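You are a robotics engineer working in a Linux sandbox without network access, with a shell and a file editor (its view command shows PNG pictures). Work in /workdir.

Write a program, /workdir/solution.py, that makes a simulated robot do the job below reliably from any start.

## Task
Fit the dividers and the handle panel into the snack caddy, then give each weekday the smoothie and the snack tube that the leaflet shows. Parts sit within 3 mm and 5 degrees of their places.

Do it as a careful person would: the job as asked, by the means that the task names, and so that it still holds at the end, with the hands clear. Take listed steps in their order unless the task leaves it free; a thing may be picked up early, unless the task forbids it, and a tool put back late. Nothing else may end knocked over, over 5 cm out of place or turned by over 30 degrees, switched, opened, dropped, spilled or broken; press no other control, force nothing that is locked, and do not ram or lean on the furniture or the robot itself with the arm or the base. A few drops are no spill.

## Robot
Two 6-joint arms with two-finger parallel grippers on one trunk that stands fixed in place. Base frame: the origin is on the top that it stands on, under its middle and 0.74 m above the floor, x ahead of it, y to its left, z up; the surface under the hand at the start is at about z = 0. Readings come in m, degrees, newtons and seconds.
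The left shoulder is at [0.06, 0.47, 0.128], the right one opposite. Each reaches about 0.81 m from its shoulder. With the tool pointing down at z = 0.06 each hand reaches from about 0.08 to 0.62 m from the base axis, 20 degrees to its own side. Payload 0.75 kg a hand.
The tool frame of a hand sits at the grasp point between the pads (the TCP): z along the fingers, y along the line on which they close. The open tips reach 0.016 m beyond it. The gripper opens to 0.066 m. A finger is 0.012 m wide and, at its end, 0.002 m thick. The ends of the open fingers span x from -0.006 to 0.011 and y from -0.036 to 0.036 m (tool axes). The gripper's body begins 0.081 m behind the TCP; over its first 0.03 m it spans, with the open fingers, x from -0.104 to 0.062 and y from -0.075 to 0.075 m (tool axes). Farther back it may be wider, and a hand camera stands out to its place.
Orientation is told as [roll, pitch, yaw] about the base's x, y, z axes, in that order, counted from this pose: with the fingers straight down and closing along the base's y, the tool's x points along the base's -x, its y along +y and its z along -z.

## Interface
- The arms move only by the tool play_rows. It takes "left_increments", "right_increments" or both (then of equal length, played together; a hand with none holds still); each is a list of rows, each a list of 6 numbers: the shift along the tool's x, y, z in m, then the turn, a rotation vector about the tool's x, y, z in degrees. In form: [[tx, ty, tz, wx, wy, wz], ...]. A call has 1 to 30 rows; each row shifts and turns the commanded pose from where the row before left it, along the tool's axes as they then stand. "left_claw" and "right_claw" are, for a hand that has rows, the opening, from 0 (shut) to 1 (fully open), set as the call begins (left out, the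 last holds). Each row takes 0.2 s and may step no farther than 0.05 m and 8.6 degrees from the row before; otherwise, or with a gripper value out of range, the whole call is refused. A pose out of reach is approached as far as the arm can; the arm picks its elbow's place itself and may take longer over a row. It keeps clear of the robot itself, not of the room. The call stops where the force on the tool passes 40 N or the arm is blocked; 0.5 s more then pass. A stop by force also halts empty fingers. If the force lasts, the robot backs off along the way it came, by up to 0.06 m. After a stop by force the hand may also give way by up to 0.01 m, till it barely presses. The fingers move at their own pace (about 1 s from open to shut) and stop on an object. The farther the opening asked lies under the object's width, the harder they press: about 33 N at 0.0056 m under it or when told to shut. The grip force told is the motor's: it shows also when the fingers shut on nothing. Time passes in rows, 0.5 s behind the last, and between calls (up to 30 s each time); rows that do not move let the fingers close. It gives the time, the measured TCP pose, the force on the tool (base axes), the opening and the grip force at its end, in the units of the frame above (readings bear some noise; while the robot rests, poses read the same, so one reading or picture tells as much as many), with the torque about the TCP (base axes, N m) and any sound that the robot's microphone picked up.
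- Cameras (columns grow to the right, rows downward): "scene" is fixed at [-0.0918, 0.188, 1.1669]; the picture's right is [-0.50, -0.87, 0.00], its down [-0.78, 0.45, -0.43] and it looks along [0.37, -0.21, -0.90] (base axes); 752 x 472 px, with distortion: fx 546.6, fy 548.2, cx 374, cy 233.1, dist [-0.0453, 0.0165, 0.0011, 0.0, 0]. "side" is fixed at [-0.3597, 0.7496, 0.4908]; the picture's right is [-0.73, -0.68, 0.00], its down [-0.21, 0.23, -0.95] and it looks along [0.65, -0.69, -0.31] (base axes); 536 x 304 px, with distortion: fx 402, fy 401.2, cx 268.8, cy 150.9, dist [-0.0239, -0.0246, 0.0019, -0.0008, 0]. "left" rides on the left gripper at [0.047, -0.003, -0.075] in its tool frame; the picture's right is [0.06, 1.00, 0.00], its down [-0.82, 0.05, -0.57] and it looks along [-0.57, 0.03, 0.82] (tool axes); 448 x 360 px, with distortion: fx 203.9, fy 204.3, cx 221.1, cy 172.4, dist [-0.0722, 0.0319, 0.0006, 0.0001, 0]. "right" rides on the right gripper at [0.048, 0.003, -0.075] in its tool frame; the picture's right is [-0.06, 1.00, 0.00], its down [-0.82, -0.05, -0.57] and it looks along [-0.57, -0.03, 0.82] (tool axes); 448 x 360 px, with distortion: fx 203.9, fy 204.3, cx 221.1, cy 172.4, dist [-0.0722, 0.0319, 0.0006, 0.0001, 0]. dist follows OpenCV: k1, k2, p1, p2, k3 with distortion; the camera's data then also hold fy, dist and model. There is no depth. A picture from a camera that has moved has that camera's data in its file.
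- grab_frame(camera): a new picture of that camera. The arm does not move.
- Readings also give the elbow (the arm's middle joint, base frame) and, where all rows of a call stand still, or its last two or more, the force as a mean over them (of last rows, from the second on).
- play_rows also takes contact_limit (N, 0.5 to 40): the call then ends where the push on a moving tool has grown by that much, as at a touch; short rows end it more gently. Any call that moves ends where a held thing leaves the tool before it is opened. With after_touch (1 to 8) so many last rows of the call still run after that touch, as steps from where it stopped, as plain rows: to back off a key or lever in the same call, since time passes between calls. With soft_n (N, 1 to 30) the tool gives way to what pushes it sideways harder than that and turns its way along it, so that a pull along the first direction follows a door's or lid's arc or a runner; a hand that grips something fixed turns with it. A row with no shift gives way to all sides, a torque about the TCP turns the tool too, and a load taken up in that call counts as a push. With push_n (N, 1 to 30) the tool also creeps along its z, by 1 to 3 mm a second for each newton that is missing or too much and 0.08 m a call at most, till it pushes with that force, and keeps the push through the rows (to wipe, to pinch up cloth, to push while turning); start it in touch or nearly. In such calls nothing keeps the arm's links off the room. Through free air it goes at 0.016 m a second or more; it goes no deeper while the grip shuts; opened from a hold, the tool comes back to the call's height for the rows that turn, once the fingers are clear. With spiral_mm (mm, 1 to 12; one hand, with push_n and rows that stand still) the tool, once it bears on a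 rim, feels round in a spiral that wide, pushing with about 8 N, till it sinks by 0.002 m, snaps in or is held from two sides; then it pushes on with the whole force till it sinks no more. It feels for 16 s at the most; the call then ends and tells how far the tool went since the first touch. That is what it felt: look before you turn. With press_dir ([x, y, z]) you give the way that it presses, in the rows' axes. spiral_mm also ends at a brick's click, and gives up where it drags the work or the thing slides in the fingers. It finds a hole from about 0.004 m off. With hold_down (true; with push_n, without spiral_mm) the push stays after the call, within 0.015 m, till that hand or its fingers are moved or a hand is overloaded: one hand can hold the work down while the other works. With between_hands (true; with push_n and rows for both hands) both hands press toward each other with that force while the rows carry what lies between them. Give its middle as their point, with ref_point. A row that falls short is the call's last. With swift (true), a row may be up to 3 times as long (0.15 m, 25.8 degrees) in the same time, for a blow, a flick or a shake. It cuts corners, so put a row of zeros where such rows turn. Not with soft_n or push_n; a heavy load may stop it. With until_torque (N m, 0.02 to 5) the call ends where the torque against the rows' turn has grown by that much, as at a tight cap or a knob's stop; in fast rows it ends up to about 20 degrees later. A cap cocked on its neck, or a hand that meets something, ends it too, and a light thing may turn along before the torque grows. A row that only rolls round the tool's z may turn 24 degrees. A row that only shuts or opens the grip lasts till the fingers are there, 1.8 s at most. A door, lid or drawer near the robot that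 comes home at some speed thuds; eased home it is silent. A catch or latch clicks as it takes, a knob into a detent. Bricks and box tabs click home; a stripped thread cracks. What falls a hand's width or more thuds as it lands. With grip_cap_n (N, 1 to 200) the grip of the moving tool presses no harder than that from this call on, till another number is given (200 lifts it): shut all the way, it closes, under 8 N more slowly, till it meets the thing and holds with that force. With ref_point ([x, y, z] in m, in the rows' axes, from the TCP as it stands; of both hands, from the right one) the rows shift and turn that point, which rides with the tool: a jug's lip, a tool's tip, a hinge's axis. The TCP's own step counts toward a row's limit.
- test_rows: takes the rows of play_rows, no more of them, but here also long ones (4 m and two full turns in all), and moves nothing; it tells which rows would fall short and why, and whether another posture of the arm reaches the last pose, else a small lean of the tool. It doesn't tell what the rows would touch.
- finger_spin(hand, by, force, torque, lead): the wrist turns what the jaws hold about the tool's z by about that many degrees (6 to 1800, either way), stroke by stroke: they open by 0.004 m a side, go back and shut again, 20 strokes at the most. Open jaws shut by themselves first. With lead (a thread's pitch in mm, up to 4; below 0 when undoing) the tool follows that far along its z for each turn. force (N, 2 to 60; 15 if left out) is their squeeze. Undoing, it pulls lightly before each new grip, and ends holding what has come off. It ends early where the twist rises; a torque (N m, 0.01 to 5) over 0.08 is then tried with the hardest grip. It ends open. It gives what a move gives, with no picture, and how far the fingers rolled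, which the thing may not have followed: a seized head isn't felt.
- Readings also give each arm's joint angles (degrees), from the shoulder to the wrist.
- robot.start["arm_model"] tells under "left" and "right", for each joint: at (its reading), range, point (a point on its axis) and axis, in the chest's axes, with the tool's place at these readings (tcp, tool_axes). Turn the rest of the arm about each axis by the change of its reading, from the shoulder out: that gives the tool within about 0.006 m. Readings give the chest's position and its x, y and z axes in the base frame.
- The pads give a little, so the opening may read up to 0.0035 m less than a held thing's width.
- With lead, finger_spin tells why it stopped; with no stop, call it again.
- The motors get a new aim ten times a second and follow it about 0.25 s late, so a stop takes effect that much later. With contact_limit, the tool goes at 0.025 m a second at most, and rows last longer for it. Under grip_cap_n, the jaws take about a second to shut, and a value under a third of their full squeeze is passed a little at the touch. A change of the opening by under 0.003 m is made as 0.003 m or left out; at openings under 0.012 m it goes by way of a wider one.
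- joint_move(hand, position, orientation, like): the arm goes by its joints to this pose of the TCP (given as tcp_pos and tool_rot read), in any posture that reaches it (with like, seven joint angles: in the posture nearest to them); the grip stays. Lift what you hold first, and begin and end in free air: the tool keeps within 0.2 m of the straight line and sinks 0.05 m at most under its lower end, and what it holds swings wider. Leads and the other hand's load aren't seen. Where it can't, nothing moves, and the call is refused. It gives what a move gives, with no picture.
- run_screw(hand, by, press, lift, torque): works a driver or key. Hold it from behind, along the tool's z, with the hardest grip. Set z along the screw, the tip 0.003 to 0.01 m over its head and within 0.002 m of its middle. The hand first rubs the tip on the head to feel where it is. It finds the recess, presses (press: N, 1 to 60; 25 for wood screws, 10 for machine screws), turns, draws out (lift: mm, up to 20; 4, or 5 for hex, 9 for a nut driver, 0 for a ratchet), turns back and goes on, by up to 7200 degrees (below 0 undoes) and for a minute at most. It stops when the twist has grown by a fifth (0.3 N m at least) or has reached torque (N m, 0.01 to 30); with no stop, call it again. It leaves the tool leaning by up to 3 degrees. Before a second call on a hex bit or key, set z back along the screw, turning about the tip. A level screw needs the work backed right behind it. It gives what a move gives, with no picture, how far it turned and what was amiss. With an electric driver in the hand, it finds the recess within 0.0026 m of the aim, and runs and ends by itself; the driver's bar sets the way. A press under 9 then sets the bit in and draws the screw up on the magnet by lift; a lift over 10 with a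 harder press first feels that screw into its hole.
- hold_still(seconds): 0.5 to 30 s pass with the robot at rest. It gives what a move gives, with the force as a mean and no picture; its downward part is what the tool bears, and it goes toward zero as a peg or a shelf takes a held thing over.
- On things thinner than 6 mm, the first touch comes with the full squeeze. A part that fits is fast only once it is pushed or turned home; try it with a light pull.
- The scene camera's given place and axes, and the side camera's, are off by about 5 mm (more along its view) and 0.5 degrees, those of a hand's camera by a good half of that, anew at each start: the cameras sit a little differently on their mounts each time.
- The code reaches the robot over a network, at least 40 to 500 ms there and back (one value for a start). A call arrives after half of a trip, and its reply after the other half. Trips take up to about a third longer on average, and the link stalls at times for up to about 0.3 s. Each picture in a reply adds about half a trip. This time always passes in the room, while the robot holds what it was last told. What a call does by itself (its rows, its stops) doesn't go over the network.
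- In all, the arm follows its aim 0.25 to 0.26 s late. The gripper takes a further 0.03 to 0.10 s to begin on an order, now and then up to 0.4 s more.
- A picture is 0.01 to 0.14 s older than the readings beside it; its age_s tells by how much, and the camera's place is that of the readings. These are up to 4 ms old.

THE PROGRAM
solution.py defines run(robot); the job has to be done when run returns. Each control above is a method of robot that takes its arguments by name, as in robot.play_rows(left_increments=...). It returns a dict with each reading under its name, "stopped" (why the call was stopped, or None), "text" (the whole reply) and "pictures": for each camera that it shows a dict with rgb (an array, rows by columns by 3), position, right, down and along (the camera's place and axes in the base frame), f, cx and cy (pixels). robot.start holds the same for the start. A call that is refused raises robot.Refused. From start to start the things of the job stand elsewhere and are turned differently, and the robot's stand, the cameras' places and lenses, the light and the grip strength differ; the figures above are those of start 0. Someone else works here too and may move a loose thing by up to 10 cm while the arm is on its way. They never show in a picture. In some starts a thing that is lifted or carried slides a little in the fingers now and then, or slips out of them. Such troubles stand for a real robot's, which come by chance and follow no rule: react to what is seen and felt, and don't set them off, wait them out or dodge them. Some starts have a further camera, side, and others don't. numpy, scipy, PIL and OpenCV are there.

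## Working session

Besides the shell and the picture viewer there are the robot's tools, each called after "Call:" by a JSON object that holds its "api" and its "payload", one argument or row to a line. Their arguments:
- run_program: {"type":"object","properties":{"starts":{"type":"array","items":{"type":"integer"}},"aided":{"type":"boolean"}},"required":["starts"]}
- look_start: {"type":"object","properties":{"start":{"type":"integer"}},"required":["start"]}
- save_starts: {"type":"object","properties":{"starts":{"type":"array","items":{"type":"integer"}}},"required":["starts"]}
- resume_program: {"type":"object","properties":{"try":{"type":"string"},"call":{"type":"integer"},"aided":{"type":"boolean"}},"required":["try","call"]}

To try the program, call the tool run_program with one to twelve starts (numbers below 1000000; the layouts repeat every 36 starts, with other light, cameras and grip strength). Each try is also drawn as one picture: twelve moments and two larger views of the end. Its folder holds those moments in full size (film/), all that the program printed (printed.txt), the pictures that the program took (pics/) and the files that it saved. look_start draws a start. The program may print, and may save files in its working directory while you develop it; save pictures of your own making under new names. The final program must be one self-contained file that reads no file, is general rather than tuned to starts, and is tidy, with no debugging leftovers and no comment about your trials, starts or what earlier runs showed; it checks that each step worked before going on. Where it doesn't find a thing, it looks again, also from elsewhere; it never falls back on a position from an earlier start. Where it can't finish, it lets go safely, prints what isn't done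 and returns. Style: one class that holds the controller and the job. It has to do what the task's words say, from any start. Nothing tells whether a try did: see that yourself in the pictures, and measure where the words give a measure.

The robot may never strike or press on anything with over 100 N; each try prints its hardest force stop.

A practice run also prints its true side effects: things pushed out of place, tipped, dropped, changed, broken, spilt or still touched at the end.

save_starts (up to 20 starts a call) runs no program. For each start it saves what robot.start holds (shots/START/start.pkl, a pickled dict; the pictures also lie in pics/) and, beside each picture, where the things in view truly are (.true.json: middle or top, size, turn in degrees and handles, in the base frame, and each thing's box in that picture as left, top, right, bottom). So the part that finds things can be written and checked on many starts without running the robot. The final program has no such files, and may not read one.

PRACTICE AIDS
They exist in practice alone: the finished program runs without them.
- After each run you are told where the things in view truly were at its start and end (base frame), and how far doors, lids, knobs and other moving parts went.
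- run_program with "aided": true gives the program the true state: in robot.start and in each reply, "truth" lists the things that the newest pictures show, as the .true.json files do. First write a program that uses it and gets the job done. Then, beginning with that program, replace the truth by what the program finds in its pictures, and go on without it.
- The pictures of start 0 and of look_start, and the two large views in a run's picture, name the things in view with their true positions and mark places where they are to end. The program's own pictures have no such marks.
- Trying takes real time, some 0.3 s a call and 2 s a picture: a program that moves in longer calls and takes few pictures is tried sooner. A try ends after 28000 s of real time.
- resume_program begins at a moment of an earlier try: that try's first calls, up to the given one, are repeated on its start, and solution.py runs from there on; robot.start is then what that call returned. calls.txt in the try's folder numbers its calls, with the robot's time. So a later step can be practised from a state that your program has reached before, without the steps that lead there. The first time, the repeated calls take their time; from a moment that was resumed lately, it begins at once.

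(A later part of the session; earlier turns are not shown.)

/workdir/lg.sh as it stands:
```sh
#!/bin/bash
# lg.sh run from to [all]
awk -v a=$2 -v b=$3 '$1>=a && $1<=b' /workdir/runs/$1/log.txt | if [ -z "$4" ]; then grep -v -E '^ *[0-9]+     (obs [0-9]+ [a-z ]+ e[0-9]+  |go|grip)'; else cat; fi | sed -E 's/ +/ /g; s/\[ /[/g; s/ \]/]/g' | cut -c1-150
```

```bash
cd /workdir; cp -r src old/src_ctx6b; grep -n -E 'TROUBLE|MOVE|survey' runs/021_start54/log.txt | awk '$2>500' | cut -c1-150 | head -40; ./lg.sh 021_start54 525 556 all | cut -c1-130
```

```text
529:  526 MOVE almond tube right 0 gaps [22.   6.8] cell
531:  532   survey 132 right alm:3 unknown []
541:  544 TROUBLE RuntimeError('the right arm has stopped: stopped in row 6 (right hand): the held thing left the tool; the commanded pose is now the 
549:  550   survey 135 scene apr_:5 alm_:new[ 273. -275.] unknown []
550:  550 MOVE almond tube right -52 gaps [22. 18.] (array([ 270., -360.]), 0)
552:  562   survey 136 right alm_:9 unknown []
569:  589 MOVE almond tube right 0 gaps [22.   6.8] cell
571:  593   survey 139 right str_:1 apr_:3 alm:5 unknown []
603:  622 MOVE strawberry smoothie right -90 gaps [22. 10.] (array([ 70., -50.]), 90)
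605:  635   survey 146 right str_:1 unknown []
622:  663 MOVE strawberry smoothie right -52 gaps [22. 22.] (array([ 270., -360.]), 0)
624:  679   survey 149 right str_:5 unknown []
640:  705 MOVE strawberry smoothie right 0 gaps [22.  10.1] cell
642:  708   survey 152 right str:1 apr_:1 unknown []
676:  738 MOVE apricot tube right -42 gaps [11.7 22. ] (array([ 150., -130.]), 0)
678:  752   survey 159 right apr_:11 unknown []
682:  754 TROUBLE RuntimeError('a apricot tube is not where it was')
689:  765   survey 162 scene apr_:11 unknown []
690:  765 MOVE apricot tube right -52 gaps [22.  9.] (array([ 140., -130.]), 0)
692:  778   survey 163 right apr_:13 unknown []
696:  780 TROUBLE RuntimeError('a apricot tube is not where it was')
703:  790   survey 166 scene apr_:13 unknown []
704:  790 MOVE apricot tube right 52 gaps [ 8.2 13.8] (array([ 140., -130.]), 0)
706:  803   survey 167 right apr_:2 unknown []
723:  830 MOVE apricot tube left 20 gaps [22.   2.3] cell
726:  848   survey 170 left  apr:4 unknown []
 526 go right 5 [349. 19. 142.] miss [0.5 1. -1.9] [0.3 0.3 0.2] F [-5.3, -10.2, -2.4] o42.0
 526 obs 131 right e324 0.66/167 [-0.4 -1.1 -0.4] [-0.1 0.1 -0.1]
 526 obs 131 right e54 0.85/59 [0.8 -1.5 -0.1] [0.1 -0.5 0.]
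 526 confirmed
 526 MOVE almond tube right 0 gaps [22. 6.8] cell
 532 go right 24 [263. -249. 151.] miss [1.7 -1.6 4.5] [0.2 -0.2 -0.1] F [-0.2, 0.5, 2.8] o54.2
 532 survey 132 right alm:3 unknown []
 532 obs 132 right e54 0.78/48 [0.4 0. -0.2] [-0. -0.3 0.]
 534 go right 3 [264. -251. 123.] miss [0.6 0.4 1.2] [0. 0.2 0.1] F [0.4, 0.9, 1.8] o54.2
 534 obs 133 right e54 0.79/55 [0.4 0.3 -0.1] [0. -0.1 0.]
 536 go right 1 [264. -251. 117.] miss [0.6 0.5 -0.] [-0.1 -0.1 0.2] F [0.4, 0.6, 2.3] o54.2
 537 go right 4 [264. -251. 93.] miss [-0.1 1.8 0.3] [-0. -0.3 -0.1] F [0.8, 1.0, 1.9] o54.2
 538 go right 1 [264. -251. 93.] miss [-0.5 0.7 0.3] [0.1 0. -0.2] F [0.0, -0.1, 0.2] o54.2
 540 grip right [0 14] -> 0.0359 12.8
 541 go right 4 [263. -251. 123.] miss [-1.4 -2.1 -0.9] [0. 0.3 0.3] F [1.1, -0.1, -3.4] o35.9
 544 go right 31 [151. 61. 157.] miss [110.8 -314.6 77.3] [-0. 0.3 78.8] F [0.1, 1.0, 1.4] ADRIFT o7.1
 544 TROUBLE RuntimeError('the right arm has stopped: stopped in row 6 (right hand): the held thing left the tool; the commanded p
 545 grip left [0.04] -> 0.038 0.1
 546 grip right [0 14] -> 0.0 0.1
 547 grip right [0.02] -> 0.0199 0.0
 550 go right 10 [300. -470. 300.] miss [0. 3.3 1.1] [-0.2 -0.7 -0.] F [3.2, 0.5, 1.9] o19.9
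 550 obs 134 scene e324 0.69/189 [1.1 2. -0.2] [-0. 0. 0.]
 550 find caddy 134 True [244.7 12.3] 168.6
 550 STEP fill cpu 39
 550 survey 135 scene apr_:5 alm_:new[273. -275.] unknown []
 550 MOVE almond tube right -52 gaps [22. 18.] (array([270., -360.]), 0)
```

```bash
cd /workdir && wc -l src/*.py && ./lg.sh 021_start54 830 902 all
```

```text
   222 src/00_geometry.py
   316 src/10_vision.py
   191 src/20_models.py
    47 src/25_items.py
   165 src/30_scene.py
   459 src/50_robot.py
   192 src/60_parts.py
   182 src/70_filling.py
   120 src/80_job.py
  1894 total
 830 go right 6 [144. -129. 111.] miss [-0.8 0.5 -3.] [0.4 -0.1 0.8] F [-0.1, -0.6, -3.7] o52.7
 830 MOVE apricot tube left 20 gaps [22. 2.3] cell
 841 go right 28 [300. -470. 300.] miss [-1.3 1.7 -1.6] [-0.1 0.4 0.4] F [3.1, 0.2, 2.5] o52.7
 848 go left 28 [140. -130. 146.] miss [-5.7 0.9 5.4] [0.5 -0.4 0.6] F [1.1, -10.8, 1.4] o54.2
 848 survey 170 left apr:4 unknown []
 848 obs 170 left e54 0.84/64 [-0.2 -0.6 0.6] [-0.7 0.1 0.1]
 850 go left 3 [143. -128. 118.] miss [1.8 1.3 -0.7] [0.2 0.2 -0.] F [-0.1, -1.7, 1.7] o54.2
 850 obs 171 left e54 0.82/73 [-0.4 -2.1 -0.1] [-0.4 0. 0.]
 851 go left 1 [143. -128. 112.] miss [2.5 0.3 0.4] [0.1 -0.2 -0.4] F [0.4, 0.0, 3.3] o54.2
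 852 go left 1 [143. -128. 112.] miss [2. -0.5 -1.5] [-0.1 0.2 0.2] F [-0.1, 5.8, 0.1] o54.2
 853 go left 1 [143. -128. 112.] miss [1.7 -0.2 0.9] [0.1 -0.2 0.1] F [0.3, -11.2, 0.9] o54.2
 854 go left 4 [143. -128. 88.] miss [0. -0.1 2.3] [0.1 -0.3 -0.1] F [0.7, -1.3, 1.8] o54.2
 856 grip left [0 14] -> 0.0361 11.9
 858 go left 4 [143. -127. 115.] miss [0.6 0.5 -5.6] [0. 0.5 -0.2] F [-0.2, -0.8, -3.4] o36.1
 863 go left 24 [250. 40. 154.] miss [3.8 1.5 -2.] [0.2 0.7 -0.8] F [0.5, 3.9, 4.1] o34.9
 863 obs 172 left e324 0.54/209 [-0.4 6.9 0.6] [0.4 -0.3 0.3]
 863 obs 172 left e324 0.59/242 [0. -0.2 -0.1] [-0.2 -0.1 -0.1]
 863 find caddy 172 True [246.1 8.5] 168.4
 863 obs 172 left e54 FAILED 0.32/27 [0. 0. 0.] [0. 0. 0.]
 863 foot [-1.9 -9.4 62.1] tilt 0.9
 866 go left 1 [252. 35. 146.] miss [3.5 3.1 -1.1] [0.2 0.5 -0.3] F [-0.4, 4.3, 3.6] o34.7
 867 go left 1 [252. 35. 146.] miss [3.2 2.2 -1.] [-0.1 0.5 -0.4] F [2.2, 3.7, -1.5] o34.7
 868 go left 1 [252. 35. 146.] miss [2.9 0.3 -0.8] [-0.2 -0.1 0.1] F [4.3, -1.8, -0.3] o34.7
 868 obs 173 left e324 FAILED 0.51/205 [0. 0. 0.] [0. 0. 0.]
 868 obs 173 left e324 0.56/247 [0.1 -0.2 -0.2] [-0.2 -0.1 -0.1]
 868 find caddy 173 True [245.7 -0.1] 168.0
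 868 obs 173 left e54 FAILED 0.37/35 [0. 0. 0.] [0. 0. 0.]
 868 foot [-2. -8.4 55.2] tilt 0.4
 871 go left 1 [251. 27. 145.] miss [2.3 1.6 -4.] [-0.1 0.6 0.] F [-2.2, 11.8, -1.5] o34.9
 872 go left 1 [251. 27. 145.] miss [2.2 1.2 -3.9] [0.1 0.6 -0.1] F [3.0, 2.1, -3.2] o34.7
 873 go left 1 [251. 27. 145.] miss [1.2 0.6 -2.5] [0.2 0.3 -0.2] F [5.0, -0.9, -2.4] o34.7
 875 go left 5 [251. 27. 125.] miss [0.8 -0.7 2.6] [-0.2 0.1 -0.2] F [3.2, 3.1, 2.6] o34.9
 875 obs 174 left e324 FAILED 0.56/251 [0. 0. 0.] [0. 0. 0.]
 875 obs 174 left e324 0.61/301 [-0. -0.1 0.7] [-0.1 0.1 0.]
 875 find caddy 174 True [242.4 -8.3] 168.3
 875 obs 174 left e54 FAILED 0.42/35 [0. 0. 0.] [0. 0. 0.]
 875 foot [-2.1 -7.7 36.9] tilt 0.0
 878 go left 2 [253. 27. 151.] miss [-2.4 -0.7 2.2] [-0.1 -0.4 0.6] F [0.8, 0.0, -4.4] o34.9
 878 obs 175 left e324 0.57/232 [-0.3 0.1 -0.4] [-0. -0.2 -0.1]
 878 obs 175 left e324 0.57/232 [0. -0. -0.] [-0. -0.1 -0.]
 878 find caddy 175 True [244.3 -8.9] 168.0
 878 obs 175 left e54 FAILED 0.44/57 [0. 0. 0.] [0. 0. 0.]
 878 foot [0.6 -8.7 63.1] tilt 0.3
 881 go left 1 [250. 18. 146.] miss [1.6 3. 2.4] [0. 0.3 0.3] F [-3.2, 11.1, -0.7] o34.9
 882 go left 1 [250. 18. 146.] miss [0.1 0.8 1.8] [-0.2 -0. 0.1] F [1.2, 5.5, 3.3] o34.9
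 882 obs 176 left e324 FAILED 0.51/197 [0. 0. 0.] [0. 0. 0.]
 882 obs 176 left e324 0.56/239 [0.1 -0. 0.1] [-0. -0.1 -0.]
 882 find caddy 176 True [243.1 -16.5] 167.6
 882 obs 176 left e54 0.49/42 [24.7 0.2 -9.4] [0.1 -3.7 0.]
 882 foot [-0.2 16.2 48.2] tilt 3.8
 885 go left 1 [253. 28. 156.] miss [-5.9 -5.5 -2.1] [0.1 -0.4 0.6] F [-3.1, 5.8, -2.1] o34.9
 886 go left 1 [253. 28. 156.] miss [-6.4 -3.1 -1.1] [0.3 -0. 0.6] F [0.7, -1.8, -3.6] o34.9
 887 go left 1 [253. 28. 156.] miss [-2.7 -1.5 1.4] [0.2 -0.2 0.3] F [2.5, -3.1, -2.0] o34.9
 889 go left 6 [253. 28. 136.] miss [-1.7 -4.2 1.6] [-0. -0.8 -0.3] F [0.5, -1.0, 2.2] o34.9
 889 obs 177 left e324 0.59/295 [0.7 -0.5 0.1] [-0.1 -0.1 0.1]
 889 obs 177 left e54 0.46/36 [1.1 -0.1 -1.7] [-0.2 1.1 0.]
 889 foot [0.3 7.3 35.1] tilt 0.3
 891 go left 4 [253. 31. 111.] miss [-2.1 -4. 0.6] [-0.2 -0.7 -0.5] F [0.6, -0.3, 2.0] o34.9
 893 go left 3 [253. 31. 103.] miss [-0.3 -3. -0.1] [-0.2 -0.5 -0.1] F [-0.6, 0.2, 1.0] o34.9
 893 obs 178 left e324 0.65/367 [1.6 0.2 -0.3] [-0.1 -0.1 -0.1]
 893 obs 178 left e54 0.48/37 [0.2 -0. 0.6] [0. -1.2 -0.]
 893 foot [-2.1 3.9 1.1] tilt 1.8
 894 grip left [0.04 14.] -> 0.0418 0.2
 896 go left 6 [254. 28. 153.] miss [-2.5 -2.1 2.] [0.3 -0.4 0.4] F [0.7, 0.1, -3.7] o41.8
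 896 obs 179 left e324 0.69/392 [-0.4 -1.1 0.2] [-0.1 -0.1 0.2]
 896 obs 179 left e54 0.64/40 [2.6 -0.9 -3.4] [-2.4 -3.8 -0.]
 896 confirmed
 901 go left 19 [300. 470. 300.] miss [2.6 -3.2 4.5] [0.1 -0.4 0.3] F [3.2, -0.2, 3.1] o41.8
 901 END cpu 88 BAD 15 apr 37/90 worst 5.3
```

```bash
cd /workdir && cat src/70_filling.py
```

```text
    # ------------------------------------------------------------ planning the items' moves

    def stand(self, item, T, least_gap, cell=False, failed=()):
        """A pose in which an item may rest, with the best hold there for each hand and lean.
        With a least gap below zero, the fingers may wedge loose items aside."""
        lying, holds = tilt(T) > 45, {}
        obstacles = self.obstacles(item)
        firm = self.obstacles(item, "leaflet", *(other for other in self.items if other.on == "base"))
        obstacles.points = obstacles.points[np.linalg.norm(obstacles.points[:, :2] - T[:2, 3], axis=1) < 0.3]
        grips = [grip for grip in item_grips(item.size, lying, least_gap < 0) if not cell or abs(grip.lean) in TOP_LEANS]
        for grip, (hand, arm) in product(grips, self.arms.items()):
            tool, failures = T @ grip.spin @ grip.T, failed.count((hand, grip.key))
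            q, above = (solve(arm.chain, raised(tool, height)) for height in (0, DEPTH + 0.01 if cell else 0.03))
            if failures > 1 or joint_room(arm.chain, q) < 4 or joint_room(arm.chain, above) < 3:
                continue
            for opening in grip.width + np.array([0.005] if cell else [0.017, 0.009]):
                gap = min(gripper_gap(tool, opening, obstacles), foot_gap(arm.chain, tool, opening) - 0.004)
                if gap > 0.005:
                    break
            if gap < least_gap - 0.002 * cell or (gap < 0 and gripper_gap(tool, opening, firm) < 0):
                continue
            blind = cell and grip.lean < -15
            worth = (min(gap * 1000, 10) + 200 * (opening - grip.width) + 0.15 * min(joint_room(arm.chain, q), 20)
                     - 0.04 * (180 - tilt(tool)) - 8 * abs(tool[2, 1]) * lying - 0.005 * abs(q[5]) - 0.02 * abs(q[3])
                     - 400 * abs(grip.offset) - 5 * blind - 6 * failures)
            if (hand, grip.lean) not in holds or worth > holds[hand, grip.lean].worth:
                holds[hand, grip.lean] = Record(hand=hand, grip=grip, opening=opening, worth=worth, gap=gap)
        return Record(T=T, cell=cell, holds=holds)

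    def cell_pose(self, item):
        return self.frame("caddy") @ pose((*item.cell, FLOOR + 0.001))

    def spare_poses(self, item):
        """Free and even places where an item can be put down on its way: before the right arm and between the arms."""
        grid = np.array([(x, y, 0) for x in np.arange(0.05, 0.55, 0.01) for y in np.arange(-0.5, 0.5, 0.01)])
        room = np.minimum(self.free_room(grid), abs(self.outside("board", *BOARD, grid)) + 0.008)
        for other in self.things(item):
            for point in apply(self.place(other), np.outer((0, 0.5, 1), (0, 0, other.size.height))):
                room = np.minimum(room, np.linalg.norm(grid[:, :2] - point[:2], axis=1) - 0.025)
        poses, shoulder = [], self.arms["right"].chain.shoulder
        for lying, needed, middle in ((False, 0.045, shoulder + (0.27, 0.15, 0)), (True, 0.065, shoulder + (0.27, 0.15, 0)),
                                      (False, 0.045, (0.15, 0, 0)), (True, 0.065, (0.15, 0, 0))):
            free, spots = grid[room > needed], []
            for spot in free[np.argsort(np.linalg.norm(free - middle, axis=1))]:
                if len(spots) < (3 if lying else 5) and all(np.linalg.norm(spot - other) > 0.06 for other in spots):
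                    spots.append(spot)
            poses += [item_pose(item.size, (*spot[:2], heading), lying, self.ground(spot[None])[0])
                      for spot in spots for heading in (range(0, 360, 45) if lying else (0,))]
        return poses

    def next_move(self, item, most, least_gap):
        """The first of the fewest moves, up to most, that bring an item into its cell: hold to pick, hold to put, goal."""
        def moves(start, goal):
            return [(hold, goal.holds[key], goal) for key, hold in start.holds.items() if key in goal.holds]

        if item.on in HANDS:
            here = Record(holds={(item.on, item.hold.grip.lean): item.hold})
        else:
            here = self.stand(item, level_pose(item.size, self.place(item)), least_gap, failed=item.failed)
        goals, spare = [self.stand(item, self.cell_pose(item), least_gap, True)], None
        for count in range(1, most + 1):
            found = [move for goal in goals for move in moves(here, goal)]
            if found:
                return max(found, key=lambda move: min(move[0].worth, move[1].worth) + 0.3 * (move[0].worth + move[1].worth))
            if count < most and here.holds:
                spare = spare or [self.stand(item, T, 0.003) for T in self.spare_poses(item)]
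                goals = [stand for stand in spare if any(moves(stand, goal) for goal in goals)]
        return None

    def choose_move(self):
        """The item to go on with, and its move; easy ones come first, as they make room for the others."""
        loose = [item for item in self.items if item.on in HANDS] or [item for item in self.items if item.on == "base"]
        for failures, (most, least_gap) in product(sorted({len(item.failed) for item in loose}), STRICTNESS):
            for item in sorted((item for item in loose if len(item.failed) == failures), key=lambda item: not item.moved):
                move = self.next_move(item, 4 if item.moved else most, least_gap)
                if move:
                    return item, move
        return None, None

    # ------------------------------------------------------------ filling

    def fill(self):
        self.look_around()
        for _ in range(5 * len(self.items)):
            if all(item.on == "caddy" for item in self.items):
                return
            item, move = self.choose_move()
            if not item:
                if not any(self.survey(camera) and self.choose_move()[0] for camera in self.views()):
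                    raise RuntimeError("the items that are left are out of sight or out of reach")
            elif item.on in HANDS or self.pick_item(item, move[0]):
                self.put_item(item, *move[1:])
        raise RuntimeError("the items do not stay where they are put")

    def look_around(self):
        self.survey(next(self.views()))

    def spot(self, item, camera):
        """Whether a picture shows the item: by its colour, or else by its outline where it was noted."""
        if any(other is item for other in self.survey(camera)):
            return True
        self.attend(item, (0.005, 0.005, 0.004, 0.3, 0.3, 0.01))
        alone = all(apart(self.place(item), self.place(other)) > 0.03 for other in self.things(item))
        return alone and self.look_at_focus(camera, 0.68)

    def pick_item(self, item, hold):
        """Picks an item up; False if a closer look calls for another plan. A hold counts as failed till it has worked."""
        hand = hold.hand
        self.park(OTHER[hand])
        before = level_pose(item.size, self.place(item))
        item.failed.append((hand, hold.grip.key))
        self.travel(hand, raised(before @ hold.grip.spin @ hold.grip.T, 0.06), hold.opening)
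        camera = self.snap(hand)
        if not self.spot(item, camera):
            item.on = None
            item.missed.append(before)
            raise RuntimeError(f"a {item.name} is not where it was")
        item.failed.pop()
        T = level_pose(item.size, self.place(item))
        least_gap = min(hold.gap - 0.003, -0.001 if hold.grip.offset else 0.001)
        better = self.stand(item, T, least_gap, failed=item.failed).holds.get((hand, hold.grip.lean))
        if apart(T, before) > 0.025 or not better:
            return False
        tool = T @ hold.grip.spin @ hold.grip.T
        gap = min(gripper_gap(tool, hold.opening, self.obstacles(item)), foot_gap(self.arms[hand].chain, tool, hold.opening) - 0.004)
        item.hold = hold = hold if gap > min(better.gap, 0.006) - 0.001 else better
        item.failed.append((hand, hold.grip.key))
        self.attend(item, (0.004, 0.004, 0.004, 3 if tilt(T) > 45 else 0.3, 0.3, 0.01), T=T)
        self.look_at_focus(camera)
        if hold is better:
            self.travel(hand, raised(self.place(item) @ hold.grip.spin @ hold.grip.T, 0.04), hold.opening)
        else:
            self.move(hand, raised(self.place(item) @ hold.grip.spin @ hold.grip.T, 0.03))
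        if not self.look_at_focus(self.snap(hand)):
            raise RuntimeError(f"a {item.name} is not where it was")
        self.attend(item, np.zeros(6), T=level_pose(item.size, self.place(item)) @ hold.grip.spin)
        tool = self.place(item) @ hold.grip.T
        self.settle(hand, raised(tool, 0.024), 0.0015)
        self.move(hand, tool, 0.008)
        self.settle(hand, tool, 0.0012)
        self.grasp(hand, hold.grip.T, hold.grip.width, GENTLE)
        item.moved = True
        item.failed.pop()
        return True

    def put_item(self, item, hold, goal):
        if not goal.cell:
            self.set_down(hold.hand, "base", goal.T @ hold.grip.spin, hold.opening)
            item.failed.clear()
        elif self.insert_item(item, hold.hand, hold.grip.spin):
            self.release(hold.hand, "caddy", pose((*item.cell, FLOOR)), hold.opening)
            self.confirm(item, [hold.hand], (0.002, 0.002, 0.003, 2, 2, 0.01), 0.012)
        else:
            item.failed.append((hold.hand, item.hold.grip.key))
            self.put_back(hold.hand)

    def insert_item(self, item, hand, spin):
        """Lowers the held item into its cell; False if it does not go in."""
        def tool(height):
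            return self.over(hand, self.cell_pose(item) @ spin, height)

        def sunk(height):
            return self.watch([hand], 1) and self.place(item)[2, 3] < FLOOR + height

        if self.focus is not item:
            self.attend(item, np.zeros(6))
        self.travel(hand, tool(DEPTH + 0.015))
        for _ in range(3):
            for height in (0.007, 0.006):
                self.watch([hand], 1)
                self.settle(hand, tool(DEPTH + height), 0.0012)
            over = self.frame(hand)
            self.move(hand, tool(DEPTH - 0.014), 0.004, free=False)
            if sunk(DEPTH - 0.007):
                self.move(hand, tool(0.008), 0.008, free=False)
                self.move(hand, tool(0.0), 0.004, free=False)
                if sunk(0.009):
                    return True
            self.move(hand, raised(over, 0.008), free=False)
            self.loosen((0.002, 0.0001, 0.004, 0.1, 4, 0.1))
        return False
```

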